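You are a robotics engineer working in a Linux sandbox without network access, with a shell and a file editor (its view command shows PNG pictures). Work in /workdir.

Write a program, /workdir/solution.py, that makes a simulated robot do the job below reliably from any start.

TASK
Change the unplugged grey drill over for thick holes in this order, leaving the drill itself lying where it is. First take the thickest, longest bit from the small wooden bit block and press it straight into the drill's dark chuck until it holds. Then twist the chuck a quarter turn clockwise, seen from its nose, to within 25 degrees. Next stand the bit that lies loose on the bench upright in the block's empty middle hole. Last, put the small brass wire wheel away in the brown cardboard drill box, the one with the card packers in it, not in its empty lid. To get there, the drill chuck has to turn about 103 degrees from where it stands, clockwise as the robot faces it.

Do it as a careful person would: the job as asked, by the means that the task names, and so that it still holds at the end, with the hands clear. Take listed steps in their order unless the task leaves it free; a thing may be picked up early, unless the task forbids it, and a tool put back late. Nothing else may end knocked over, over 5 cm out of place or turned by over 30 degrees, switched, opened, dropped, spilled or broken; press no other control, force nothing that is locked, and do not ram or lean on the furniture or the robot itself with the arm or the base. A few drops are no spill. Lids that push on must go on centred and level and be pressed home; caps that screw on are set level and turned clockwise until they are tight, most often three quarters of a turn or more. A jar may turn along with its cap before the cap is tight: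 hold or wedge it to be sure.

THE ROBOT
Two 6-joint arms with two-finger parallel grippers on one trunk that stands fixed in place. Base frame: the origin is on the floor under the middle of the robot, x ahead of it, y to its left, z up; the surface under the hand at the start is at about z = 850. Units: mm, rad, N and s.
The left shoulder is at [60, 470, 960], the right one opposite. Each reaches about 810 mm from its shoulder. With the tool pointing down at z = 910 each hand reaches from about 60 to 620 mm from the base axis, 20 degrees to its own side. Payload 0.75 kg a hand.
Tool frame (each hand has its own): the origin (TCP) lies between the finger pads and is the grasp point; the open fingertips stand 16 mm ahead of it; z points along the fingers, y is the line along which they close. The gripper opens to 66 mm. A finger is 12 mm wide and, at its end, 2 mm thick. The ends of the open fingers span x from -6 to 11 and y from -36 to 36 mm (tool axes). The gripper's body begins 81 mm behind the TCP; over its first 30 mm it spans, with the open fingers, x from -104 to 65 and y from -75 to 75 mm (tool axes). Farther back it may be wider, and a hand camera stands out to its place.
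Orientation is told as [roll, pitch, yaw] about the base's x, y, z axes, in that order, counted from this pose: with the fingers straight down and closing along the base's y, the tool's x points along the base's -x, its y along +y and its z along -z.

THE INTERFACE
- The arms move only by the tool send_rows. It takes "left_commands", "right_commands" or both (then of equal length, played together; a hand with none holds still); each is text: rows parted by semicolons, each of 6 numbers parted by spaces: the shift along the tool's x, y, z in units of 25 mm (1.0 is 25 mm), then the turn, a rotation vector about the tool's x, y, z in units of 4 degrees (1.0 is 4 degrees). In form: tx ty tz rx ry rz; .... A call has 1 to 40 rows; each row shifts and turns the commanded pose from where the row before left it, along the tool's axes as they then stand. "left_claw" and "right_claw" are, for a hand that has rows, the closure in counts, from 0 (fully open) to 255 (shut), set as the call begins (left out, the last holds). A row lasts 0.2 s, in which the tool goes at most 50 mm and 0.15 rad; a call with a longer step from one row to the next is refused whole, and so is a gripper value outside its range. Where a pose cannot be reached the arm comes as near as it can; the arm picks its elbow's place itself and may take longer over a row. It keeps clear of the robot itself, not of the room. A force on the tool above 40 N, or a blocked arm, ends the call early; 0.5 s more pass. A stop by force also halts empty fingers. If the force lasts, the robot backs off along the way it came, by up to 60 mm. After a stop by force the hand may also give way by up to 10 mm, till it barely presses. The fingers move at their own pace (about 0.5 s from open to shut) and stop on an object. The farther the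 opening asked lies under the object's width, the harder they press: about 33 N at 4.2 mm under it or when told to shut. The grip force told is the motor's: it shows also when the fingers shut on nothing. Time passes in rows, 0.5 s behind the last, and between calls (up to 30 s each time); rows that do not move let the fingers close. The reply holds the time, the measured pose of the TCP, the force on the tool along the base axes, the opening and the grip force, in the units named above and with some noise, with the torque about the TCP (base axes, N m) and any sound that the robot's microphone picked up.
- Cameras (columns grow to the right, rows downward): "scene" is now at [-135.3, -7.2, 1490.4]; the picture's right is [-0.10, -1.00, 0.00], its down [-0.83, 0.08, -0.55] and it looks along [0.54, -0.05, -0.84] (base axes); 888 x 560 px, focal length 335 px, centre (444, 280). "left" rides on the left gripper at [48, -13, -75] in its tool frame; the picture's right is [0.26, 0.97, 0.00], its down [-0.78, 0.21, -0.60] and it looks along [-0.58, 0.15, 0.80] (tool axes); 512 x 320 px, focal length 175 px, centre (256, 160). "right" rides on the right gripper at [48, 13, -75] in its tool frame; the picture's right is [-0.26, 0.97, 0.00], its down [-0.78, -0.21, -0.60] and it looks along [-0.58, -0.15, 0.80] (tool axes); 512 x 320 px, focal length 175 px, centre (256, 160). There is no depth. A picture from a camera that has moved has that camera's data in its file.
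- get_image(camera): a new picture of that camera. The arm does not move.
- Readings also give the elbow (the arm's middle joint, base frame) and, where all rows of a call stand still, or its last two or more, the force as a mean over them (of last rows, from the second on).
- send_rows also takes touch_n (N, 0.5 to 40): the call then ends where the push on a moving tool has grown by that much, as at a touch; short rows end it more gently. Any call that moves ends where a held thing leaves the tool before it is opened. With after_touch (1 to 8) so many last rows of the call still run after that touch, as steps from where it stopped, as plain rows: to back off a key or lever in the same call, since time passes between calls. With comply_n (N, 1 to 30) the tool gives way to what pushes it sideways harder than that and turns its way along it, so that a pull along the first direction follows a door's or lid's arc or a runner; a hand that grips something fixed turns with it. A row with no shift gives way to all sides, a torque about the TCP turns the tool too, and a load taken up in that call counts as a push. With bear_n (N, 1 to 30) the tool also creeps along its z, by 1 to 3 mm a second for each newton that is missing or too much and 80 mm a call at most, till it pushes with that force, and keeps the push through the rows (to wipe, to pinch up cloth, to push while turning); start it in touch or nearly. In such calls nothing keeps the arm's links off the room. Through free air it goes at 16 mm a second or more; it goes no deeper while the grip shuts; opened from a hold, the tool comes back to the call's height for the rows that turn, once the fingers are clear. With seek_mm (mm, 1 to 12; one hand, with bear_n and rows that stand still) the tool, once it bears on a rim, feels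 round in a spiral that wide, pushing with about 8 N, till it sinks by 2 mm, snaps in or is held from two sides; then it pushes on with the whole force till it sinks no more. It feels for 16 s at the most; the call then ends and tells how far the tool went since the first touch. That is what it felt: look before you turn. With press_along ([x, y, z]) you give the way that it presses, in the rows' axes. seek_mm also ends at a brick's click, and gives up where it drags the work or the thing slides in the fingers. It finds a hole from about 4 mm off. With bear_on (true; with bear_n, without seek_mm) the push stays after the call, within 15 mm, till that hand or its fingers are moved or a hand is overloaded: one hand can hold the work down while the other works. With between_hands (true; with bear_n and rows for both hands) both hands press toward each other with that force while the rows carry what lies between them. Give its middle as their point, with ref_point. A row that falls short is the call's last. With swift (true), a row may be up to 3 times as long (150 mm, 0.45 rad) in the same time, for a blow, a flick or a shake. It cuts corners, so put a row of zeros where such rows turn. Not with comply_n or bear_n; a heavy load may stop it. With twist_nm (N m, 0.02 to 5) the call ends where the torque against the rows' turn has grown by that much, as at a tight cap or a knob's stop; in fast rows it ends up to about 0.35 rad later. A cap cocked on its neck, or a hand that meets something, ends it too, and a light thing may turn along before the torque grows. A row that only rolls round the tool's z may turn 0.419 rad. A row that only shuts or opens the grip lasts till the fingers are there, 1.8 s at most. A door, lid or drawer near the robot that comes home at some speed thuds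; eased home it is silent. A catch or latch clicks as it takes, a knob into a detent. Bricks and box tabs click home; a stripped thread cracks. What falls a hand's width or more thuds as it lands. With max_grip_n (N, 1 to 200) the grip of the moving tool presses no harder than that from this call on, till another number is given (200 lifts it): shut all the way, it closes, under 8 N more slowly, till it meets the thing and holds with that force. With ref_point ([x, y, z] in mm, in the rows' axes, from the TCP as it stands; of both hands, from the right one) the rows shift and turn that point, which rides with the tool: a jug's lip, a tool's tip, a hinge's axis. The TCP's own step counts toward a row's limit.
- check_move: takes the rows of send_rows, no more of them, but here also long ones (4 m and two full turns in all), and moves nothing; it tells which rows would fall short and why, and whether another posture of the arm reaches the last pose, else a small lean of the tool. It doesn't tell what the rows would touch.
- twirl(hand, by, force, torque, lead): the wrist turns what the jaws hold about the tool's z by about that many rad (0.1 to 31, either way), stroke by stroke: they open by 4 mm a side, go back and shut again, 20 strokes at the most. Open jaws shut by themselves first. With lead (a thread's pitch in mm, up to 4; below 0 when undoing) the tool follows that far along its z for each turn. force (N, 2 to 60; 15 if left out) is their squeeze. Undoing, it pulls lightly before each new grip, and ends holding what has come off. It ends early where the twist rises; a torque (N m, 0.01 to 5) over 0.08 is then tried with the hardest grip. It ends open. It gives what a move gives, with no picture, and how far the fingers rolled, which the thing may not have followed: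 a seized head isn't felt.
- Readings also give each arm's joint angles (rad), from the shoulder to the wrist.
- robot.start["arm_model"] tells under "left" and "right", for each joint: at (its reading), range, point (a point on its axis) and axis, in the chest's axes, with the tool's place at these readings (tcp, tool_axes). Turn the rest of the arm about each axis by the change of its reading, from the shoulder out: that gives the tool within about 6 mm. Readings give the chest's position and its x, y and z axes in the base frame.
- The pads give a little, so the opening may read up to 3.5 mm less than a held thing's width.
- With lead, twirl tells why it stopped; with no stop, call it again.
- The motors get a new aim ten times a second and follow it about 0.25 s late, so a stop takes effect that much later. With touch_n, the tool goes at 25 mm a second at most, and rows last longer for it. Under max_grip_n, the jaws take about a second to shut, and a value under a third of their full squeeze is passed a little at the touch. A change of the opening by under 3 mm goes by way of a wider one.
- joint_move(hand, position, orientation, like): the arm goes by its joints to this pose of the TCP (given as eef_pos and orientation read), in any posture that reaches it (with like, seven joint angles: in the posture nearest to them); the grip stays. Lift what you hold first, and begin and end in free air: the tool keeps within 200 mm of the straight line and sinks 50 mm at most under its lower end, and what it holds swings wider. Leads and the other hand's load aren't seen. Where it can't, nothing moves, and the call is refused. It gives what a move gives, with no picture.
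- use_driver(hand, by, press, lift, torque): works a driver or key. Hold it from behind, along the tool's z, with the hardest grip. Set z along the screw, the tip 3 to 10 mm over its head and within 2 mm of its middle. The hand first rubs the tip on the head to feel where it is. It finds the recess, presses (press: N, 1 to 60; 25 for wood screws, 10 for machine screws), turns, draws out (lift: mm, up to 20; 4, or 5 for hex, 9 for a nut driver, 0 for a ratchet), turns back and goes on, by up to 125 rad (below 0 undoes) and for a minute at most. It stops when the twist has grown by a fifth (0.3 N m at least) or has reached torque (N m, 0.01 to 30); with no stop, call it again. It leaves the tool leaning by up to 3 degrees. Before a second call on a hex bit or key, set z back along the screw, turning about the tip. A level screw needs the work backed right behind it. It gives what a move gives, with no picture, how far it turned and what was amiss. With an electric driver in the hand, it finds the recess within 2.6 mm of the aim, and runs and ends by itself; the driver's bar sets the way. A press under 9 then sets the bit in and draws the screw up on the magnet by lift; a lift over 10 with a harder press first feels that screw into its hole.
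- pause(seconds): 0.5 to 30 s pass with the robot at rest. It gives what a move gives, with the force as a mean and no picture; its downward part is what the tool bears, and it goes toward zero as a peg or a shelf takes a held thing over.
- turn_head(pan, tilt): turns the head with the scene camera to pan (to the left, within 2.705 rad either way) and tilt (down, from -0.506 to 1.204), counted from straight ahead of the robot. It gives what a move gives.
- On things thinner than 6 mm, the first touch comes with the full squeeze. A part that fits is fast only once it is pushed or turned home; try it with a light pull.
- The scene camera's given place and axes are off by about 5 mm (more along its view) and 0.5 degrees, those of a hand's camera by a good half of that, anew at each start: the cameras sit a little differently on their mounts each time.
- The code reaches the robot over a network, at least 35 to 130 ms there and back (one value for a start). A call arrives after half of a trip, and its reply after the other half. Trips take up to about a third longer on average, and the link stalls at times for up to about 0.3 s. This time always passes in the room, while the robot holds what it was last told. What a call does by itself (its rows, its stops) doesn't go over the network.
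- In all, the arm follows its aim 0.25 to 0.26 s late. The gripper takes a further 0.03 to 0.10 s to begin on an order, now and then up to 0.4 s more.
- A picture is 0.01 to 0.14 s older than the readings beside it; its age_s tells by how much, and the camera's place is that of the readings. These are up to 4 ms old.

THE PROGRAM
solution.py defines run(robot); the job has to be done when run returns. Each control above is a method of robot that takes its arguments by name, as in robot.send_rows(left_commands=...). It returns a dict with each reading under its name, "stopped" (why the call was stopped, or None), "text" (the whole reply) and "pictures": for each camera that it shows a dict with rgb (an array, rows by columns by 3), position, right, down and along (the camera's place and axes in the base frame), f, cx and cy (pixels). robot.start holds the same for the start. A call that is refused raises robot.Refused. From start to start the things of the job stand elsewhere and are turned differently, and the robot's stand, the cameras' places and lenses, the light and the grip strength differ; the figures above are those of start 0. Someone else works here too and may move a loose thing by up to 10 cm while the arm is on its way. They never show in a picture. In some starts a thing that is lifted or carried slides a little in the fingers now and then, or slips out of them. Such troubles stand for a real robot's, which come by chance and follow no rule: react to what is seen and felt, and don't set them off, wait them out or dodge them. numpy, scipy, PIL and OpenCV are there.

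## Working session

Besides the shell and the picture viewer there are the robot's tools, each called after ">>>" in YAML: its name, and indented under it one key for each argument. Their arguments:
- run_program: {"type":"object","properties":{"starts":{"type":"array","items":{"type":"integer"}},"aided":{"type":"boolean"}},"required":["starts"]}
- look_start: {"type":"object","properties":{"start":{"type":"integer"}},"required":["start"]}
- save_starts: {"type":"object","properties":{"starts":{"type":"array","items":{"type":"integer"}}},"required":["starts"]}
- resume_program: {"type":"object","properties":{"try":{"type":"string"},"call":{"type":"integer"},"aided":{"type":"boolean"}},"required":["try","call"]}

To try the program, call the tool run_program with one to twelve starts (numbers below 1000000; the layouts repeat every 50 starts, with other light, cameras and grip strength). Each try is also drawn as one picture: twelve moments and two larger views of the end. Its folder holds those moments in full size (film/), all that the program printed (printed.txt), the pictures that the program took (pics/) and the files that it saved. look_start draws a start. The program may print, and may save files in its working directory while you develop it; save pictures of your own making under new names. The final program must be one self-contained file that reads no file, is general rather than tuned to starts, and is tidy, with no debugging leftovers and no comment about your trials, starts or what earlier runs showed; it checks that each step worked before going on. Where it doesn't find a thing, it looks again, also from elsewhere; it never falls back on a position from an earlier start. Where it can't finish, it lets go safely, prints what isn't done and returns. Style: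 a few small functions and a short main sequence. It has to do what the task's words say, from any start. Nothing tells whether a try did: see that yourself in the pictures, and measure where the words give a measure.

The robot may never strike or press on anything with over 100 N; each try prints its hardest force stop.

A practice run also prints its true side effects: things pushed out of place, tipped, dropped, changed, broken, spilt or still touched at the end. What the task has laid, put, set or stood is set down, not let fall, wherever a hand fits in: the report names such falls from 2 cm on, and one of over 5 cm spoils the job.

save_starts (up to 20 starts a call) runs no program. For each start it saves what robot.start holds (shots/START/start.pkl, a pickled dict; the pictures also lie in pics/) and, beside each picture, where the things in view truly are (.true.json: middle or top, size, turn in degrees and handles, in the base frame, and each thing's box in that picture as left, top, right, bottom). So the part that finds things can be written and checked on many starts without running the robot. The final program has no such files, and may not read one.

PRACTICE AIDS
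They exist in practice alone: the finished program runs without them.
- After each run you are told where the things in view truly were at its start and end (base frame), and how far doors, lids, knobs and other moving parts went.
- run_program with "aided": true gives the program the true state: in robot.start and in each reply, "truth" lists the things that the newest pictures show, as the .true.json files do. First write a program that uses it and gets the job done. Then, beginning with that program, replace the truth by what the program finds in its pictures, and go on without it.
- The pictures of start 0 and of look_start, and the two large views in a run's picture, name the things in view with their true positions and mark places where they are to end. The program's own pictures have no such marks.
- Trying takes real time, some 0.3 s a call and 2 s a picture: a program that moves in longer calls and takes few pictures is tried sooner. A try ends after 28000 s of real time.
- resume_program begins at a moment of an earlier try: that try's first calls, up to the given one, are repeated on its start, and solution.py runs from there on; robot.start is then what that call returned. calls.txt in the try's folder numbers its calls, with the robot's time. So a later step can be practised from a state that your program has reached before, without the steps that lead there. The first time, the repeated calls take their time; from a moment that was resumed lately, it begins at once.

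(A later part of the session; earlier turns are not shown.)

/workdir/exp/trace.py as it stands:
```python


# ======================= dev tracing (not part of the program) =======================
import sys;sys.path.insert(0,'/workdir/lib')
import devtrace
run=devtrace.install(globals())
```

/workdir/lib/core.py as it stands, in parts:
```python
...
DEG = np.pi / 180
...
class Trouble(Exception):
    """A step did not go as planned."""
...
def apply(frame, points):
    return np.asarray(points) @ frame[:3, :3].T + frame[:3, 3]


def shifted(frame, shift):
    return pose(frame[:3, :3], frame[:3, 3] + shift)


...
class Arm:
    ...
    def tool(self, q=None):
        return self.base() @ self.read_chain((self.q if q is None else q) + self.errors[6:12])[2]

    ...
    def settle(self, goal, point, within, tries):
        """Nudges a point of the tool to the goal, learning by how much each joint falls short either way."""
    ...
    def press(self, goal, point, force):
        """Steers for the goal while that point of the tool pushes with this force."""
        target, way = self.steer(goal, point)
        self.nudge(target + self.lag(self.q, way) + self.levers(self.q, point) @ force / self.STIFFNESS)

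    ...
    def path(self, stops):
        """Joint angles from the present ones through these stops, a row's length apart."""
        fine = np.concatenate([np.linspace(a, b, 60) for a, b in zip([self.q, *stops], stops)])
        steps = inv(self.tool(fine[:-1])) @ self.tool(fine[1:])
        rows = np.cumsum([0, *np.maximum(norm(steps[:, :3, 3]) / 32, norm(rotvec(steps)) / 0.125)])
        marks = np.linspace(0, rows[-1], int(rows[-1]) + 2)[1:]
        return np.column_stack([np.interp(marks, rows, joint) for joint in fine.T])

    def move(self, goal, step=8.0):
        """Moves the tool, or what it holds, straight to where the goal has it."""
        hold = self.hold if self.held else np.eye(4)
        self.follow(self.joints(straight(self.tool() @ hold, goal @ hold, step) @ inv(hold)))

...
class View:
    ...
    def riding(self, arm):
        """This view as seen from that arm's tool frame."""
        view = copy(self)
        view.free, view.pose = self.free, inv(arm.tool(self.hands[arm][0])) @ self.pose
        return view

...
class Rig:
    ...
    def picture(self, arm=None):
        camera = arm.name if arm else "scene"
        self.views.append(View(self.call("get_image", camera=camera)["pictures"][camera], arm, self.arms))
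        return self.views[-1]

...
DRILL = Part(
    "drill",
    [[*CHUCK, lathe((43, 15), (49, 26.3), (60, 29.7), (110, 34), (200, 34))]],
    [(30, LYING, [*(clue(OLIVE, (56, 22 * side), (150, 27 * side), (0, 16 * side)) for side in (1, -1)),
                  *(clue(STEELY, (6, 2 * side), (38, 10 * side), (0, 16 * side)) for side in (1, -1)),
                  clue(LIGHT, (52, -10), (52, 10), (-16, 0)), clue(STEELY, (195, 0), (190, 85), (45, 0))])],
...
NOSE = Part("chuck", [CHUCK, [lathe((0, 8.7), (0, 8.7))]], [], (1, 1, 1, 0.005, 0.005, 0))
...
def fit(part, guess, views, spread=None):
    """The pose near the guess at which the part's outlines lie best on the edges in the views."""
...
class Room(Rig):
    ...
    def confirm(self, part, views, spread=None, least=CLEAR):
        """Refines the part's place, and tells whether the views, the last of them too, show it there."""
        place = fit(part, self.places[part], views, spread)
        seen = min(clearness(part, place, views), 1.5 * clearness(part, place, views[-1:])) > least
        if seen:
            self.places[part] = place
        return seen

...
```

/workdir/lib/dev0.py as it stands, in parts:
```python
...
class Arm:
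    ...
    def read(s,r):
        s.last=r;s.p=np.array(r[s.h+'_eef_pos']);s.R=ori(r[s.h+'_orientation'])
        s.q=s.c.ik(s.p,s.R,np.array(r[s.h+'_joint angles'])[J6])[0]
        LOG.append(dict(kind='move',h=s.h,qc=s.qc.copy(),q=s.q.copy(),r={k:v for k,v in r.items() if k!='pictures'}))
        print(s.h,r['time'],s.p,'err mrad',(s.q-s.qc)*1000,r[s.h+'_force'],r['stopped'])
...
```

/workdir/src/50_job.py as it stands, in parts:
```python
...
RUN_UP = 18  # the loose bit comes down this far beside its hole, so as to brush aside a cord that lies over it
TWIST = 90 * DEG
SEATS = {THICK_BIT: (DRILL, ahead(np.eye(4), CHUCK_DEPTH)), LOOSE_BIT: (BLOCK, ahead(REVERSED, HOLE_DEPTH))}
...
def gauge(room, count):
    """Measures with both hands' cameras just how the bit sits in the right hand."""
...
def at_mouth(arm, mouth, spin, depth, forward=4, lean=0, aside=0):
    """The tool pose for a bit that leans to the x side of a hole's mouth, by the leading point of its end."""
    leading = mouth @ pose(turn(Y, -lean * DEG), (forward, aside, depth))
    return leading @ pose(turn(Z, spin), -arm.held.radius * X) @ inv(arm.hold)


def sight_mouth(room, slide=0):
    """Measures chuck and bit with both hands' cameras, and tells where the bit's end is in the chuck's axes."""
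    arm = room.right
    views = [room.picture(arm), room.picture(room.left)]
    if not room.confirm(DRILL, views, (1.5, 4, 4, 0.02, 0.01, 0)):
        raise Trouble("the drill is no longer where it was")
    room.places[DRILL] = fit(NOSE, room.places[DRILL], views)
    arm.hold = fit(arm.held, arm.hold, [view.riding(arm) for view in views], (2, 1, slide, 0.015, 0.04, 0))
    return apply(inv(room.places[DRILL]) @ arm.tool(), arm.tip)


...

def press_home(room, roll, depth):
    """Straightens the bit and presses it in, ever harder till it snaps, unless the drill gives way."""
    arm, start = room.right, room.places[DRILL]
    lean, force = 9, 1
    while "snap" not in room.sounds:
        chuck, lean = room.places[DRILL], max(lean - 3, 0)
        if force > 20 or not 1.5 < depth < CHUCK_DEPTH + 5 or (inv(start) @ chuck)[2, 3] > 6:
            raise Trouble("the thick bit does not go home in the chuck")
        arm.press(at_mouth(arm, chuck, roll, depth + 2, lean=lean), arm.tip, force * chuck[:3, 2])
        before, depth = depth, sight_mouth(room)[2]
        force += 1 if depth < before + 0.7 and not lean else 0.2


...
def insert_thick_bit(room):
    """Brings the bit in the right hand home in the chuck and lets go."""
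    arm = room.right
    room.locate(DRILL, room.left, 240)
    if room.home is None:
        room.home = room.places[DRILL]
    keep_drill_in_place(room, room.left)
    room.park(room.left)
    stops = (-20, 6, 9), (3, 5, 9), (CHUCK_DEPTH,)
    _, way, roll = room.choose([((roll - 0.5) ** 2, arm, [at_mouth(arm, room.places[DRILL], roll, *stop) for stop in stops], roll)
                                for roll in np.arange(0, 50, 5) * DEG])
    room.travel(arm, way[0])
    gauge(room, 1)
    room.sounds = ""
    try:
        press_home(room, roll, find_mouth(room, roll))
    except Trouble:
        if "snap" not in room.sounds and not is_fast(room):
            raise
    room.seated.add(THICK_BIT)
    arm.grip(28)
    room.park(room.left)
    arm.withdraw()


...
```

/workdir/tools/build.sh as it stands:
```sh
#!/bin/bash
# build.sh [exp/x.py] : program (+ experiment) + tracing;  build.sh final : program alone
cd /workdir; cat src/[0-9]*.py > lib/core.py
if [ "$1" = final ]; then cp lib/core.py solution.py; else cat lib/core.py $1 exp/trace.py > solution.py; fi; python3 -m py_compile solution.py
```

>>> run_program:
  starts: [57,66,98,104,81]
  aided: true

```text
start 57: the program ran to its end; ended at 528 s after 519 calls; force stops 0; side effects: bit tipped; bit is still touched; picture: runs/040_start57/film.png
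truly, at the start (base frame, mm): drill chuck nose middle [355.0, 34.0, 874.0], turned 92.0 degrees; drill chuck middle [374.0, 27.0, 877.0], turned to 12.8 degrees (shut 0.0, open 360.0); medium drill bit middle [316.0, -180.0, 853.0], turned -90.0 degrees; bit block slot top [480.0, -162.0, 857.0], turned 66.0 degrees; wire wheel middle [446.0, 237.0, 874.0], turned 163.0 degrees; cardboard drill box top [619.0, 310.0, 853.0], turned -85.0 degrees; thick drill bit middle [497.0, -124.0, 911.0], turned 66.0 degrees; thin drill bit middle [463.0, -200.0, 899.0], turned 66.0 degrees; electric drill middle [485.0, 21.0, 892.0], turned -21.0 degrees; drill bit block middle [480.0, -162.0, 865.0], turned 66.0 degrees; drill trigger middle [518.0, 22.0, 896.0], slid to -0.0 (shut 0.0, open 7.0); grey drill cord middle [547.0, 20.0, 911.0]; drill plug middle [567.0, -114.0, 872.0], turned -102.0 degrees
truly, at the end (base frame, mm): drill chuck nose middle [362.0, 39.0, 874.0], turned 97.0 degrees; drill chuck middle [382.0, 34.0, 876.0], turned to 11.0 degrees (shut 0.0, open 360.0); medium drill bit middle [316.0, -180.0, 853.0], turned -90.0 degrees; bit block slot top [479.0, -163.0, 857.0], turned 66.0 degrees; wire wheel middle [446.0, 237.0, 874.0], turned 163.0 degrees; thick drill bit middle [298.0, 46.0, 885.0], turned -121.0 degrees; electric drill middle [492.0, 44.0, 889.0], turned -13.0 degrees; drill trigger middle [525.0, 49.0, 893.0], slid to -0.0 (shut 0.0, open 7.0); grey drill cord middle [553.0, 46.0, 907.0]; drill bit block middle [479.0, -163.0, 865.0], turned 66.0 degrees; drill plug middle [578.0, -101.0, 871.0], turned -98.0 degrees; thin drill bit middle [462.0, -202.0, 899.0], turned 66.0 degrees; cardboard drill box middle [619.0, 310.0,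 887.0], turned -85.0 degrees; small card packer middle [713.0, 223.0, 867.0], turned -85.0 degrees; long card packer middle [685.0, 333.0, 871.0], turned -85.0 degrees; multimeter dial middle [784.0, 114.0, 889.0], turned to 0.0 degrees (shut 0.0, open 180.0)
truly, parts that move: drill chuck turns from 0 (shut) to 360 (open) degrees: 12.8 at the start, 11 to 13.3 on the way, 11 at the end; drill trigger slides from 0 (shut) to 7 (open) mm: -0 at the start, -0 to 1.6 on the way, -0 at the end; inner bench outlet switch turns from 0 (shut) to 48 (open) degrees: 0 at the start, 0 to 0 on the way, 0 at the end; blue charger black clamp lever turns from 0 (shut) to 28 (open) degrees: -0 at the start, -0 to -0 on the way, -0 at the end; multimeter dial turns from 0 (shut) to 180 (open) degrees: 0 at the start, 0 to 0 on the way, 0 at the end

start 66: the program ran to its end; ended at 676 s after 592 calls; force stops 0; side effects: bit tipped; bit is still touched; picture: runs/040_start66/film.png
truly, at the start (base frame, mm): drill chuck nose middle [352.0, 26.0, 875.0], turned 95.0 degrees; drill chuck middle [371.0, 20.0, 877.0], turned to 12.9 degrees (shut 0.0, open 360.0); medium drill bit middle [316.0, -180.0, 853.0], turned -90.0 degrees; bit block slot top [462.0, -95.0, 857.0], turned -178.0 degrees; wire wheel middle [256.0, 264.0, 874.0], turned 15.0 degrees; cardboard drill box top [619.0, 310.0, 853.0], turned -85.0 degrees; thick drill bit middle [420.0, -97.0, 911.0], turned -179.0 degrees; drill bit block middle [462.0, -95.0, 865.0], turned -178.0 degrees; thin drill bit middle [503.0, -94.0, 899.0], turned -154.0 degrees; electric drill middle [482.0, 22.0, 892.0], turned -17.0 degrees; drill trigger middle [515.0, 25.0, 896.0], slid to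 -0.0 (shut 0.0, open 7.0); grey drill cord middle [545.0, 25.0, 911.0]; drill plug middle [584.0, -109.0, 872.0], turned -96.0 degrees; cardboard drill box middle [619.0, 310.0, 887.0], turned -85.0 degrees
truly, at the end (base frame, mm): drill chuck nose middle [361.0, 33.0, 876.0], turned 96.0 degrees; drill chuck middle [381.0, 28.0, 878.0], turned to 11.8 degrees (shut 0.0, open 360.0); medium drill bit middle [316.0, -180.0, 853.0], turned -90.0 degrees; bit block slot top [460.0, -95.0, 857.0], turned -178.0 degrees; wire wheel middle [256.0, 264.0, 874.0], turned 15.0 degrees; cardboard drill box top [619.0, 310.0, 853.0], turned -85.0 degrees; thick drill bit middle [283.0, 53.0, 877.0], turned -109.0 degrees; electric drill middle [492.0, 35.0, 891.0], turned -15.0 degrees; drill trigger middle [525.0, 39.0, 895.0], slid to -0.0 (shut 0.0, open 7.0); grey drill cord middle [544.0, 47.0, 909.0]; drill bit block middle [460.0, -95.0, 865.0], turned -178.0 degrees; thin drill bit middle [502.0, -94.0, 899.0], turned -152.0 degrees; drill plug middle [608.0, -74.0, 871.0], turned -77.0 degrees; cardboard drill box middle [619.0, 310.0, 887.0], turned -85.0 degrees; small card packer middle [713.0, 223.0, 867.0], turned -85.0 degrees; long card packer middle [685.0, 334.0, 871.0], turned -85.0 degrees
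truly, parts that move: drill chuck turns from 0 (shut) to 360 (open) degrees: 12.9 at the start, 6.9 to 14.5 on the way, 11.8 at the end; drill trigger slides from 0 (shut) to 7 (open) mm: -0 at the start, -0 to 1.5 on the way, -0 at the end; inner bench outlet switch turns from 0 (shut) to 48 (open) degrees: 0 at the start, 0 to 0 on the way, 0 at the end; blue charger black clamp lever turns from 0 (shut) to 28 (open) degrees: -0 at the start, -0 to -0 on the way, -0 at the end; multimeter dial turns from 0 (shut) to 180 (open) degrees: 0 at the start, 0 to 0 on the way, 0 at the end

start 98: the program ran to its end; ended at 510 s after 505 calls; force stops 0; side effects: bit tipped; bit is still touched; picture: runs/040_start98/film.png
truly, at the start (base frame, mm): drill chuck nose middle [417.0, -20.0, 883.0], turned 90.0 degrees; drill chuck middle [437.0, -20.0, 883.0], turned to 1.2 degrees (shut 0.0, open 360.0); medium drill bit middle [366.0, -230.0, 853.0], turned -90.0 degrees; bit block slot top [477.0, -156.0, 857.0], turned -105.0 degrees; wire wheel middle [299.0, 96.0, 874.0], turned 144.0 degrees; cardboard drill box top [669.0, 260.0, 853.0], turned -85.0 degrees; thick drill bit middle [466.0, -197.0, 911.0], turned -105.0 degrees; thin drill bit middle [488.0, -115.0, 899.0], turned -105.0 degrees; drill bit block middle [477.0, -156.0, 865.0], turned -105.0 degrees; electric drill middle [544.0, 14.0, 877.0], turned 0.0 degrees; drill trigger middle [575.0, 26.0, 874.0], slid to -0.0 (shut 0.0, open 7.0); grey drill cord middle [590.0, -215.0, 897.0]; drill plug middle [634.0, -150.0, 871.0], turned -90.0 degrees
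truly, at the end (base frame, mm): drill chuck nose middle [420.0, -16.0, 884.0], turned 87.0 degrees; drill chuck middle [440.0, -17.0, 884.0], turned to 4.6 degrees (shut 0.0, open 360.0); medium drill bit middle [366.0, -230.0, 853.0], turned -90.0 degrees; bit block slot top [477.0, -156.0, 857.0], turned -105.0 degrees; wire wheel middle [299.0, 96.0, 874.0], turned 144.0 degrees; thick drill bit middle [356.0, -19.0, 881.0], turned 93.0 degrees; electric drill middle [548.0, 12.0, 877.0], turned -3.0 degrees; thin drill bit middle [488.0, -115.0, 899.0], turned -105.0 degrees; drill trigger middle [580.0, 23.0, 874.0], slid to -0.0 (shut 0.0, open 7.0); drill bit block middle [477.0, -156.0, 865.0], turned -105.0 degrees; drill plug middle [634.0, -150.0, 871.0], turned -89.0 degrees; grey drill cord middle [591.0, -213.0, 896.0]; cardboard drill box middle [669.0, 260.0, 887.0], turned -85.0 degrees; small card packer middle [763.0, 173.0, 867.0], turned -85.0 degrees; long card packer middle [735.0, 284.0, 871.0], turned -85.0 degrees; multimeter dial middle [834.0, 64.0, 889.0], turned to 0.0 degrees (shut 0.0, open 180.0)
truly, parts that move: drill chuck turns from 0 (shut) to 360 (open) degrees: 1.2 at the start, 1 to 6.4 on the way, 4.6 at the end; drill trigger slides from 0 (shut) to 7 (open) mm: -0 at the start, -0 to -0 on the way, -0 at the end; inner bench outlet switch turns from 0 (shut) to 48 (open) degrees: 0 at the start, 0 to 0 on the way, 0 at the end; blue charger black clamp lever turns from 0 (shut) to 28 (open) degrees: -0 at the start, -0 to -0 on the way, -0 at the end; start key slides from 0 (shut) to 2 (open) mm: -0 at the start, -0 to -0 on the way, -0 at the end; multimeter dial turns from 0 (shut) to 180 (open) degrees: 0 at the start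, 0 to 0 on the way, 0 at the end

start 104: the program ran to its end; ended at 586 s after 565 calls; force stops 0; side effects: bit tipped; bit is still touched; picture: runs/040_start104/film.png
truly, at the start (base frame, mm): drill chuck nose middle [417.0, -20.0, 883.0], turned 90.0 degrees; drill chuck middle [437.0, -21.0, 883.0], turned to 1.1 degrees (shut 0.0, open 360.0); medium drill bit middle [366.0, -230.0, 853.0], turned -90.0 degrees; bit block slot top [519.0, -146.0, 857.0], turned 27.0 degrees; wire wheel middle [395.0, 93.0, 874.0], turned 5.0 degrees; cardboard drill box top [669.0, 260.0, 853.0], turned -85.0 degrees; thin drill bit middle [482.0, -165.0, 899.0], turned 27.0 degrees; thick drill bit middle [556.0, -127.0, 911.0], turned 27.0 degrees; drill bit block middle [519.0, -146.0, 865.0], turned 27.0 degrees; electric drill middle [544.0, 13.0, 877.0], turned 0.0 degrees; drill trigger middle [575.0, 26.0, 874.0], slid to -0.0 (shut 0.0, open 7.0); grey drill cord middle [586.0, -212.0, 894.0]; drill plug middle [634.0, -150.0, 871.0], turned -89.0 degrees
truly, at the end (base frame, mm): drill chuck nose middle [419.0, -16.0, 884.0], turned 89.0 degrees; drill chuck middle [440.0, -16.0, 884.0], turned to -4.5 degrees (shut 0.0, open 360.0); medium drill bit middle [366.0, -230.0, 853.0], turned -90.0 degrees; bit block slot top [518.0, -147.0, 857.0], turned 27.0 degrees; wire wheel middle [395.0, 93.0, 874.0], turned 5.0 degrees; thick drill bit middle [355.0, -20.0, 883.0], turned -87.0 degrees; electric drill middle [547.0, 16.0, 877.0], turned -1.0 degrees; drill trigger middle [578.0, 27.0, 874.0], slid to -0.0 (shut 0.0, open 7.0); thin drill bit middle [480.0, -166.0, 899.0], turned 27.0 degrees; drill bit block middle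 [518.0, -147.0, 865.0], turned 27.0 degrees; drill plug middle [634.0, -150.0, 871.0], turned -89.0 degrees; grey drill cord middle [587.0, -210.0, 894.0]; cardboard drill box middle [669.0, 260.0, 887.0], turned -85.0 degrees; small card packer middle [763.0, 173.0, 867.0], turned -85.0 degrees; multimeter dial middle [834.0, 64.0, 889.0], turned to 0.0 degrees (shut 0.0, open 180.0); red test lead middle [836.0, 65.0, 888.0]
truly, parts that move: drill chuck turns from 0 (shut) to 360 (open) degrees: 1.1 at the start, -4.5 to 2.4 on the way, -4.5 at the end; drill trigger slides from 0 (shut) to 7 (open) mm: -0 at the start, -0 to -0 on the way, -0 at the end; inner bench outlet switch turns from 0 (shut) to 48 (open) degrees: 0 at the start, 0 to 0 on the way, 0 at the end; blue charger black clamp lever turns from 0 (shut) to 28 (open) degrees: -0 at the start, -0 to -0 on the way, -0 at the end; multimeter dial turns from 0 (shut) to 180 (open) degrees: 0 at the start, 0 to 0 on the way, 0 at the end

start 81: the program ran to its end; ended at 524 s after 491 calls; force stops 0; side effects: bit tipped; bit is still touched; picture: runs/040_start81/film.png
truly, at the start (base frame, mm): drill chuck nose middle [367.0, -20.0, 883.0], turned 90.0 degrees; drill chuck middle [388.0, -20.0, 883.0], turned to 1.0 degrees (shut 0.0, open 360.0); medium drill bit middle [316.0, -230.0, 853.0], turned -90.0 degrees; bit block slot top [456.0, -274.0, 857.0], turned -30.0 degrees; wire wheel middle [329.0, 267.0, 874.0], turned -82.0 degrees; cardboard drill box top [619.0, 260.0, 853.0], turned -85.0 degrees; thin drill bit middle [420.0, -253.0, 899.0], turned -30.0 degrees; thick drill bit middle [492.0, -295.0, 911.0], turned -30.0 degrees; grey drill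 cord middle [543.0, -139.0, 916.0]; drill bit block middle [456.0, -274.0, 865.0], turned -30.0 degrees; electric drill middle [494.0, 14.0, 877.0], turned 0.0 degrees; drill trigger middle [525.0, 26.0, 874.0], slid to -0.0 (shut 0.0, open 7.0); drill plug middle [584.0, -150.0, 871.0], turned -90.0 degrees; wood chip middle [543.0, -445.0, 852.0], turned -120.0 degrees
truly, at the end (base frame, mm): drill chuck nose middle [369.0, -21.0, 884.0], turned 90.0 degrees; drill chuck middle [389.0, -21.0, 884.0], turned to -3.9 degrees (shut 0.0, open 360.0); medium drill bit middle [316.0, -230.0, 853.0], turned -90.0 degrees; bit block slot top [456.0, -274.0, 857.0], turned -30.0 degrees; wire wheel middle [329.0, 267.0, 874.0], turned -82.0 degrees; thick drill bit middle [304.0, -20.0, 892.0], turned -136.0 degrees; electric drill middle [496.0, 14.0, 877.0], turned 0.0 degrees; drill trigger middle [527.0, 26.0, 874.0], slid to -0.0 (shut 0.0, open 7.0); grey drill cord middle [543.0, -139.0, 916.0]; thin drill bit middle [420.0, -253.0, 899.0], turned -30.0 degrees; drill plug middle [584.0, -149.0, 871.0], turned -90.0 degrees; drill bit block middle [456.0, -274.0, 865.0], turned -30.0 degrees; cardboard drill box middle [619.0, 260.0, 887.0], turned -85.0 degrees; small card packer middle [713.0, 173.0, 867.0], turned -85.0 degrees; long card packer middle [685.0, 284.0, 871.0], turned -85.0 degrees; multimeter dial middle [784.0, 64.0, 889.0], turned to 0.0 degrees (shut 0.0, open 180.0)
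truly, parts that move: drill chuck turns from 0 (shut) to 360 (open) degrees: 1 at the start, -3.9 to 1 on the way, -3.9 at the end; drill trigger slides from 0 (shut) to 7 (open) mm: -0 at the start, -0 to -0 on the way, -0 at the end; inner bench outlet switch turns from 0 (shut) to 48 (open) degrees: 0 at the start, 0 to 0 on the way, 0 at the end; blue charger black clamp lever turns from 0 (shut) to 28 (open) degrees: -0 at the start, -0 to -0 on the way, -0 at the end; start key slides from 0 (shut) to 2 (open) mm: -0 at the start, -0 to -0 on the way, -0 at the end; multimeter dial turns from 0 (shut) to 180 (open) degrees: 0 at the start, 0 to 0 on the way, 0 at the end
```

```bash
cd /workdir && for s in 57 66 98 104 81; do echo == $s; grep -h '^EP' runs/040_start$s/printed.txt | awk '{n[$2]++; s[$2]+=$3} END{for(k in n) printf "%s %d/%d  ", k, s[k], n[k]; print ""}'; grep -h 'TROUBLE' runs/040_start$s/printed.txt; done; ls runs/040_start57; cat runs/040_start*/printed.txt | grep '^EP' | awk '{n[$2]++; s[$2]+=$3} END{for(k in n) printf "%s %d/%d  ", k, s[k], n[k]; print ""}'
```

```text
== 57

== 66

== 98

== 104

== 81

calls.txt
film
film.png
log.pkl
out.txt
pics
printed.txt
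solution.py
```

```bash
cd /workdir && for s in 57 66 98 104 81; do echo == $s; grep -h '^EP' runs/040_start$s/out.txt | awk '{n[$2]++; s[$2]+=$3} END{for(k in n) printf "%s %d/%d  ", k, s[k], n[k]; print ""}'; grep -h 'TROUBLE' runs/040_start$s/out.txt; done; cat runs/040_start*/out.txt | grep '^EP' | awk '{n[$2]++; s[$2]+=$3} END{for(k in n) printf "%s %d/%d  ", k, s[k], n[k]; print ""}'; grep -h '^EP . 0' runs/040_start*/out.txt | sort | cut -c1-220
```

```text
== 57
A 5/6  B 5/6  C 5/6  D 3/6  
== 66
A 5/6  B 5/6  C 5/6  D 3/6  
TROUBLE D astray
== 98
A 6/6  B 5/6  C 1/6  D 1/6  
== 104
A 6/6  B 5/6  C 6/6  D 1/6  
== 81
A 6/6  B 6/6  C 5/6  D 4/6  
A 28/30  B 26/30  C 22/30  D 12/30  
EP A 0 -0.5 -0.3 -2.2 | -0.3 0.1 2.2 | -0.4 0.0 2.4 | 0.1 -0.2 2.5 | 0.3 -0.4 2.6 | 0.5 -0.4 2.4 => [-0.8 -1.1  1.8] [-0.   0.2  0.4]
EP A 0 0.5 -0.6 -2.0 | 0.0 -1.5 -1.1 | -3.3 1.1 1.7 | -2.3 0.8 2.8 | -2.0 0.5 2.7 | -1.6 0.8 2.6 => [-3.1 -1.5 -1.3] [1.8 2.3 4.1]
EP B 0 -0.7 0.0 -2.1 | -1.1 -0.7 -0.5 | -1.6 0.4 -0.2 | -1.4 -1.6 -0.1 | -1.3 -1.0 -0.0 | -1.2 -1.6 0.1 | -1.0 -0.5 0.1 | -0.3 -0.1 1.5 => [ 0.  -0.2  1.5] [-0.3  0.   0.1]
EP B 0 -1.1 -0.0 -2.4 | -1.5 -0.2 -1.1 | -3.0 1.4 -1.0 | -1.6 -0.2 -0.9 | -1.6 0.8 -0.9 | 1.3 -1.3 -0.8 | 0.0 0.2 -0.6 | 0.1 0.1 -0.6 => [ 1.   3.5 -1. ] [-1.1 -3.5  0.4]
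EP B 0 -1.3 -0.0 -2.5 | -1.8 0.7 -1.2 | -1.5 0.5 -0.9 | -1.5 -2.0 -0.7 | -1.4 0.0 -1.2 | 0.2 -1.4 0.2 | 0.1 -0.9 1.1 | 0.1 -1.0 1.5 => [-0.3  0.4  1.3] [ 0.1 -1.2  0.2]
EP B 0 0.3 -0.9 -3.0 | 0.5 -1.2 -3.0 | 1.6 0.5 -2.4 | 1.5 -1.1 -0.4 | 2.2 1.0 1.1 | 1.4 -1.5 1.6 | 0.9 -0.1 2.1 | 0.9 0.2 2.4 => [-1.5 -0.8  2. ] [ 0.1 -0.2  0.1]
EP C 0 -2.0 0.1 -2.8 | -2.0 -0.8 -1.1 | -2.2 0.2 -0.9 | -1.2 -0.9 -0.8 | -0.2 0.0 0.8 | 0.3 -0.2 1.4 | 5.9 -0.7 3.0 | 5.1 -2.5 3.1 => [-0.  -0.5  1.9] [-0.3 -2.4  0.5]
EP C 0 -2.1 -0.3 -2.8 | -2.2 -0.3 -0.5 | -2.2 0.1 -0.4 | -1.5 -0.3 -0.3 | -0.3 2.0 1.8 | 3.5 0.8 3.1 | 1.9 -0.8 4.7 => [-0.4  0.6  0.3] [-1.7 -1.7  3.4]
EP C 0 -2.2 -1.3 -2.8 | -3.5 -0.0 -1.3 | -2.7 0.3 -1.2 | -1.9 -0.3 -1.1 | -1.2 0.4 -1.0 | 0.7 0.6 0.6 | 1.7 -0.7 1.7 | 2.5 -0.8 2.4 => [ 0.6 -0.2  0.8] [ 0.1 -1.1  1.4]
EP C 0 -2.2 0.2 -2.5 | -3.5 -0.7 -0.4 | -3.1 -0.1 -0.4 | -2.4 -0.4 0.1 | -2.2 0.2 -0.1 | -0.2 0.3 1.9 | 5.2 -0.3 3.7 => [-0.2 -0.   1.8] [-0.1 -0.7  0.6]
EP C 0 -2.3 -0.1 -2.9 | -2.4 -1.2 -0.9 | -2.2 0.2 -0.5 | -0.2 -0.7 -0.0 | 1.2 0.2 1.8 | 1.2 0.1 2.7 | 3.3 -1.2 3.4 | 5.1 -2.1 3.6 => [0.  0.3 2.2] [ 0.  -2.   0.9]
EP C 0 -2.3 0.3 -2.5 | -3.3 -0.6 -2.0 | -3.2 0.6 -1.8 | -3.0 0.4 -1.6 | 0.3 0.5 0.5 | 0.8 0.6 1.1 | 0.4 -1.2 1.3 | 4.3 -0.4 2.2 => [1.2 0.2 1.3] [-0.2 -0.9  0.5]
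EP C 0 -2.4 0.4 -3.0 | -1.5 -0.3 -1.2 | -1.8 0.8 -0.3 | -0.7 -0.1 -0.3 | -0.9 1.7 1.2 | -0.7 1.2 1.3 | 2.6 -0.1 2.1 | 1.9 -1.4 2.2 => [0.6 0.6 2.2] [-1.  -1.9 -0.3]
EP C 0 -2.6 0.3 -2.9 | -3.6 0.7 -1.8 | -2.0 0.7 -1.4 | -1.9 -0.1 -1.2 | -1.1 0.1 -1.0 | 0.6 0.2 0.3 | 5.8 0.5 2.3 | 6.0 -1.9 2.8 => [ 3.1 -0.   1.9] [ 0.1 -2.7  0.6]
EP D 0 -0.2 -2.7 -2.4 | -0.2 -2.7 -1.1 | -1.3 -2.4 -1.0 | -1.0 -2.2 -0.8 | -1.5 -0.4 -0.3 | -1.0 0.6 1.2 | 0.0 2.7 2.2 | -0.8 2.3 2.4 => [-0.5 -0.1  2. ] [0.2 1.7 0.3]
EP D 0 -0.2 -2.7 -2.9 | -1.1 -3.2 -0.9 | -1.3 -2.3 -0.7 | -1.1 -1.3 -0.9 | -0.8 -0.4 -0.7 | -0.2 0.9 -0.6 | 2.4 1.6 0.8 | 0.6 1.3 1.1 => [-0.7  0.5  0.9] [-0.   0.3  0.1]
EP D 0 -0.3 -2.9 -2.7 | -0.9 -3.7 -1.9 | -0.1 -3.3 -1.6 | -0.5 -2.8 -1.5 | -1.3 -1.3 -1.5 | -1.5 -0.8 -1.4 | -0.3 4.1 -1.5 | -4.2 4.3 -1.7 => [-8.   3.  -1.9] [ 0.4 -0.5  0. ]
EP D 0 -0.4 -2.6 -2.7 | -0.4 -3.7 -1.9 | -0.4 -3.8 -1.7 | -0.6 -1.8 -1.1 | -0.4 -0.3 -0.0 | -0.1 -0.2 0.4 | 1.0 1.1 1.3 | 0.1 1.1 1.6 => [-0.2 -0.2  1.5] [-0.2  0.8  0. ]
EP D 0 -0.4 -2.6 -2.9 | -0.4 -3.2 -1.9 | -0.5 -3.1 -1.9 | -0.7 -2.4 -1.9 | -0.3 -0.5 -0.7 | -0.2 0.5 0.0 | 0.3 2.0 0.7 | -0.8 1.9 1.2 => [-0.4  0.   1.1] [-0.3  1.7  0.1]
EP D 0 -0.5 -2.9 -2.9 | -0.5 -3.4 -2.7 | -0.6 -3.5 -2.8 | -0.7 -1.9 -2.1 | -0.4 0.2 -0.4 | 0.2 0.3 0.2 | 1.2 0.8 0.6 | 0.7 0.5 1.5 => [-0.2  0.1  1.3] [-0.1 -0.   0.1]
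EP D 0 -0.6 -2.6 -2.5 | 0.1 -4.1 -2.0 | -0.4 -3.5 -1.9 | -0.4 -2.1 -1.6 | -0.4 -1.4 -1.4 | -0.5 0.3 0.0 | -0.5 2.1 1.0 | -1.5 2.1 1.5 => [-0.6 -0.4  1.4] [-0.2  1.7 -0. ]
EP D 0 -1.5 -1.8 -3.2 | -0.0 -2.7 -1.2 | -0.0 -3.0 -1.2 | -0.5 -1.7 -0.7 | -0.2 -1.2 -0.3 | -0.2 -1.4 -0.4 | 1.3 3.0 0.7 | -1.4 2.4 1.0 => [ 0.  -0.3  0.8] [0.1 2.  0.2]
EP D 0 0.0 -2.8 -2.4 | 0.1 -2.8 -1.3 | 0.1 -2.6 -1.1 | 0.5 -0.7 -0.4 | 0.9 0.1 -0.0 | 1.0 0.4 0.8 | 1.9 1.8 2.1 | 1.6 1.9 2.7 => [ 0.4 -0.2  1.9] [0.1 1.6 0.7]
EP D 0 0.2 -2.6 -2.4 | -0.5 -3.0 -1.0 | -0.4 -3.2 -1.0 | -0.1 -1.9 -0.6 | 0.3 -0.1 0.8 | 0.3 -0.0 1.2 | -0.1 1.7 1.6 | -0.4 1.9 2.3 => [-0.4 -0.2  2.1] [0.1 1.9 0.2]
EP D 0 0.2 -2.8 -2.6 | -0.6 -2.3 -1.1 | -0.9 -2.2 -1.0 | -1.1 -2.1 -0.9 | -0.5 0.2 0.9 | -0.5 0.2 1.4 | -0.3 1.8 1.9 | -0.9 1.5 2.3 => [-0.3  0.6  2.2] [-0.1  0.5  0.1]
EP D 0 0.2 -3.0 -2.5 | -0.0 -2.7 -0.5 | -2.9 -1.3 1.5 | -1.3 0.2 2.0 | -0.7 0.4 4.4 => [-0.6 -1.2  1.3] [-0.3  1.4  3.1]
EP D 0 0.2 -3.4 -3.5 | -0.8 -2.2 -1.6 | -0.7 -2.4 -1.3 | -0.8 -1.9 -1.1 | -0.8 -1.4 -0.8 | 0.1 0.5 0.7 | 0.5 3.4 1.7 | -1.6 2.8 2.1 => [-0.4 -0.3  1.8] [-0.2  2.4  0.3]
EP D 0 0.3 -2.7 -2.8 | -0.5 -3.5 -2.1 | -0.6 -3.1 -2.0 | -1.2 -1.7 -2.0 | -0.5 0.4 0.1 | -0.6 0.0 0.8 | 0.6 1.3 1.1 | -0.5 1.2 1.7 => [-0.7  0.1  1.5] [-0.1  0.9  0.1]
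EP D 0 0.3 -3.4 -2.4 | 0.1 -4.0 -2.1 | -0.5 -3.4 -1.7 | -0.8 -2.5 -1.5 | -0.7 -0.8 -1.5 | -0.6 -0.2 -1.5 | 0.9 2.6 0.1 | -0.7 2.2 1.2 => [-0.3 -0.3  0.9] [-0.2  2.2  0.2]
EP D 0 17.5 -7.9 -7.2 | 17.6 -8.0 -7.2 | 17.6 -8.0 -7.2 | 17.9 -7.8 -7.0 | 17.8 -7.7 -7.0 | 17.9 -7.6 -7.0 | 19.3 -7.7 -6.2 | 18.5 -3.7 -9.2 => [19.3 -3.7 -8.6] [-0.8 -0.2 -0.5]
EP D 0 20.2 -9.6 -7.2 | 20.3 -9.7 -7.2 | 20.4 -9.7 -7.2 | 20.5 -9.6 -7.3 | 20.9 -9.7 -7.4 | 21.0 -9.7 -7.4 | 22.9 -9.5 -7.2 | 20.8 -5.8 -11.0 => [ 20.8  -5.8 -11. ] [-0.5  0.3  0. ]
EP D 0 7.8 -5.9 -5.9 | 4.5 -6.0 -6.8 | 5.6 -5.5 -5.4 | 5.8 -5.6 -5.5 | 6.4 -5.8 -5.4 | 7.1 -5.9 -5.5 | 7.2 -5.5 -5.2 | 7.6 -6.7 -4.4 => [ 7.6 -7.1 -4.5] [-0.3  0.2  0. ]
```

```bash
cd /workdir && cp -r src /tmp/src_040 && python3 - <<'EOF'
import sys; sys.path.insert(0,'lib')
import re
p='src/50_job.py'; s=open(p).read()
a=s.index('def sight_mouth'); b=s.index('def press_home')
new='''def depth_in_chuck(room):
    """How far the end of the bit in the right hand is past the chuck's mouth."""
    return apply(inv(room.places[DRILL]) @ room.right.tool(), room.right.tip)[2]


def sight_mouth(room, slide=0):
    """Measures chuck and bit anew with both hands' cameras, and tells the bit's depth."""
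    arm = room.right
    views = [room.picture(arm), room.picture(room.left)]
    if not room.confirm(DRILL, views, (1.5, 4, 4, 0.02, 0.01, 0)):
        raise Trouble("the drill is no longer where it was")
    room.places[DRILL] = fit(NOSE, room.places[DRILL], views)
    arm.hold = fit(arm.held, arm.hold, [view.riding(arm) for view in views], (2, 1, slide, 0.015, 0.04, 0))
    return depth_in_chuck(room)


def find_mouth(room, roll):
    """Sets the edge of the leaning bit lightly into the chuck's mouth and draws it up till its end slips in."""
    arm = room.right
    for _ in range(3):
        arm.move(at_mouth(arm, room.places[DRILL], roll, -6, 3, 9), 5)
        sight_mouth(room, slide=4)
        chuck = room.places[DRILL]
        arm.settle(at_mouth(arm, chuck, roll, -1.5, 3, 9), arm.tip, 0.5, 8)
        for forward, sway in (3, 0), (4.5, 0), (5.5, 1), (5.5, -1), (4.5, 0):
            depth = depth_in_chuck(room)
            if depth < 3.5:
                goal = at_mouth(arm, chuck, roll, min(depth + 3.3, 6), forward, 9, sway if depth < 1.2 else 0)
                arm.press(goal, arm.tip, 0.4 * chuck[:3, 2])
        depth = sight_mouth(room)
        if depth > 2.3:
            return depth
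        arm.move(shifted(arm.tool(), -7 * chuck[:3, 2]), 3)
    raise Trouble("the thick bit does not find the chuck's mouth")


'''
s=s[:a]+new+s[b:]
s=s.replace("before, depth = depth, sight_mouth(room)[2]","before, depth = depth, sight_mouth(room)")
s=s.replace('''    gauge(room, 1)
    room.sounds = ""
''','''    gauge(room, 1)
    sight_mouth(room, slide=4)
    room.sounds = ""
''')
s=s.replace("TWIST = 90 * DEG","TWIST = 94 * DEG")
open(p,'w').write(s)
EOF
grep -h '^EP A 1' runs/040_start*/out.txt | sed 's/.*=>//' ; cat exp/e10.py; cat tools/s.sh
```

```text
 [-0.3  0.1  4.1] [-0.2  0.  -0.2]
 [-0.3  0.1  4.1] [-0.8  0.2 -0.5]
 [-0.5 -0.   4.4] [-0.2  0.3  0.1]
 [-0.3 -0.3  2.8] [-0.2 -0.1 -0.1]
 [-0.3 -0.5  3.4] [ 0.1  0.2 -0.1]
 [ 0.1 -0.5  2.3] [-0.1  0.3  0.1]
 [-0.5  0.4  3.7] [-0.3  0.2 -0.2]
 [-0.3  0.5  3.3] [-0.6 -0.1 -0.4]
 [-0.6  0.1  3.6] [-0.6  0.2 -0.4]
 [-0.7  0.4  2.7] [-0.3 -0.7 -0.1]
 [-1.   0.1  2.4] [0.4 0.4 0.5]
 [-0.5 -0.3  2.5] [-0.8  0.3  0.4]
 [-0.4  0.3  2.6] [-0.  -0.1  0.3]
 [0.3 0.3 2.9] [-0.2 -0.   0.2]
 [-0.1  0.4  2.9] [-0.3  1.   0.5]
 [-0.9  0.8  4.3] [ 0.2  0.1 -0.2]
 [-0.7  0.4  3.5] [-0.3  0.   0.4]
 [-0.   0.4  3.4] [-0.1 -0.3  0. ]
 [-0.2 -0.1  3.3] [ 0.1 -0.4  0.3]
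 [ 0.  -0.3  3. ] [-0.1  0.3  0.4]
 [ 0.2 -0.1  3.2] [-0.2  0.   0.3]
 [ 0.  -0.5  3.2] [-0.3  0.2  0.1]
 [-0.1 -0.4  2.7] [-0.3  0.1  0.7]
 [0.2 0.1 2.4] [-0.5 -0.   0.3]
 [0.3 0.2 3.2] [-0.2 -0.3  0. ]
 [-0.4 -0.1  3.2] [-0.1 -0.3  0.2]
 [-0.5  0.2  3.2] [-0.  -0.7  0.2]
 [-0.6  0.3  3.2] [ 0.2 -0.6 -0.1]


DEAF=()
def main(rec):
    from rec import layout
    k=layout(rec);print("layout",k)
    if k in DEAF: Rig.sounds=property(lambda s:"",lambda s,v:None)
    real_run(rec)
real_run=run
LIMIT=4000
#!/bin/bash
# s.sh RUNNO : one-screen summary of each start
for d in /workdir/runs/$1_*; do r=$(basename $d); echo "== $r"; /workdir/tools/o.sh $r | grep -E "Trying|DONE|done|END|heard|stopped|layout|Error|IS_FAST" | sed -e 's/DONE \([a-z_]*\) .*/\1/' -e 's/^Trying[^:]*: /! /' | tr '\n' ';' | cut -c1-900; echo; done
```

```bash
cd /workdir && ls runs | awk -F'_start' '$1>=25{n[$2%50]=n[$2%50]" "$1} END{for(k=0;k<50;k++) printf "%d:%s\n", k, n[k]}' | tr '\n' ';'; echo; tools/build.sh exp/e10.py && (timeout 550 python3 tools/mock.py 025_start28; grep -E "Trying|DONE|done|END|Error" /tmp/mock/out.txt | tail -20); du -sh runs; df -h /workdir | tail -1
```

```text
0:;1: 030;2: 027 029;3: 029;4: 030 031 032 038 040;5: 029;6:;7: 030 032 033 034 035 036 037 038 039 040;8: 027;9:;10:;11:;12: 029;13: 030;14:;15: 025 026 027;16: 032 038 039 039 040;17:;18: 027 028;19:;20:;21:;22: 025 030 032 038 039 039;23:;24: 025;25:;26: 026;27:;28: 025 026;29:;30: 029 030;31: 038 040;32: 025;33: 029;34:;35: 032;36:;37:;38: 025 026;39:;40: 026;41: 027;42:;43:;44: 027;45:;46:;47:;48: 032 038 039 040;49:;
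[ 121   139 cpu  34 v57] DONE chuck_thick_bit thick [ 416 -315  911] -132.0 0 drill [374 -73 877] 12.8  medium [ 316 -280  853] -90.0 90 drill [ 444 -284  865] -132.0 0 wire [406 144 874] -172.0 0
[ 158   190 cpu  39 v63] DONE twist_chuck thick [ 416 -315  911] -132.0 0 drill [374 -73 877] 12.8  medium [ 316 -280  853] -90.0 90 drill [ 444 -284  865] -132.0 0 wire [406 144 874] -172.0 0
[ 216   271 cpu  44 v75] DONE stand_loose_bit thick [ 416 -315  911] -132.0 0 drill [374 -73 877] 12.8  medium [ 316 -280  853] -90.0 90 drill [ 444 -284  865] -132.0 0 wire [406 144 874] -172.0 0
[ 257   325 cpu  46 v87] DONE box_wheel thick [ 416 -315  911] -132.0 0 drill [374 -73 877] 12.8  medium [ 316 -280  853] -90.0 90 drill [ 444 -284  865] -132.0 0 wire [406 144 874] -172.0 0
The job is done.
[ 261   330 cpu  46 v89] END real 39 s rss 373
5.8G	runs
/dev/vda        252G  7.7G   74G  10% /
```

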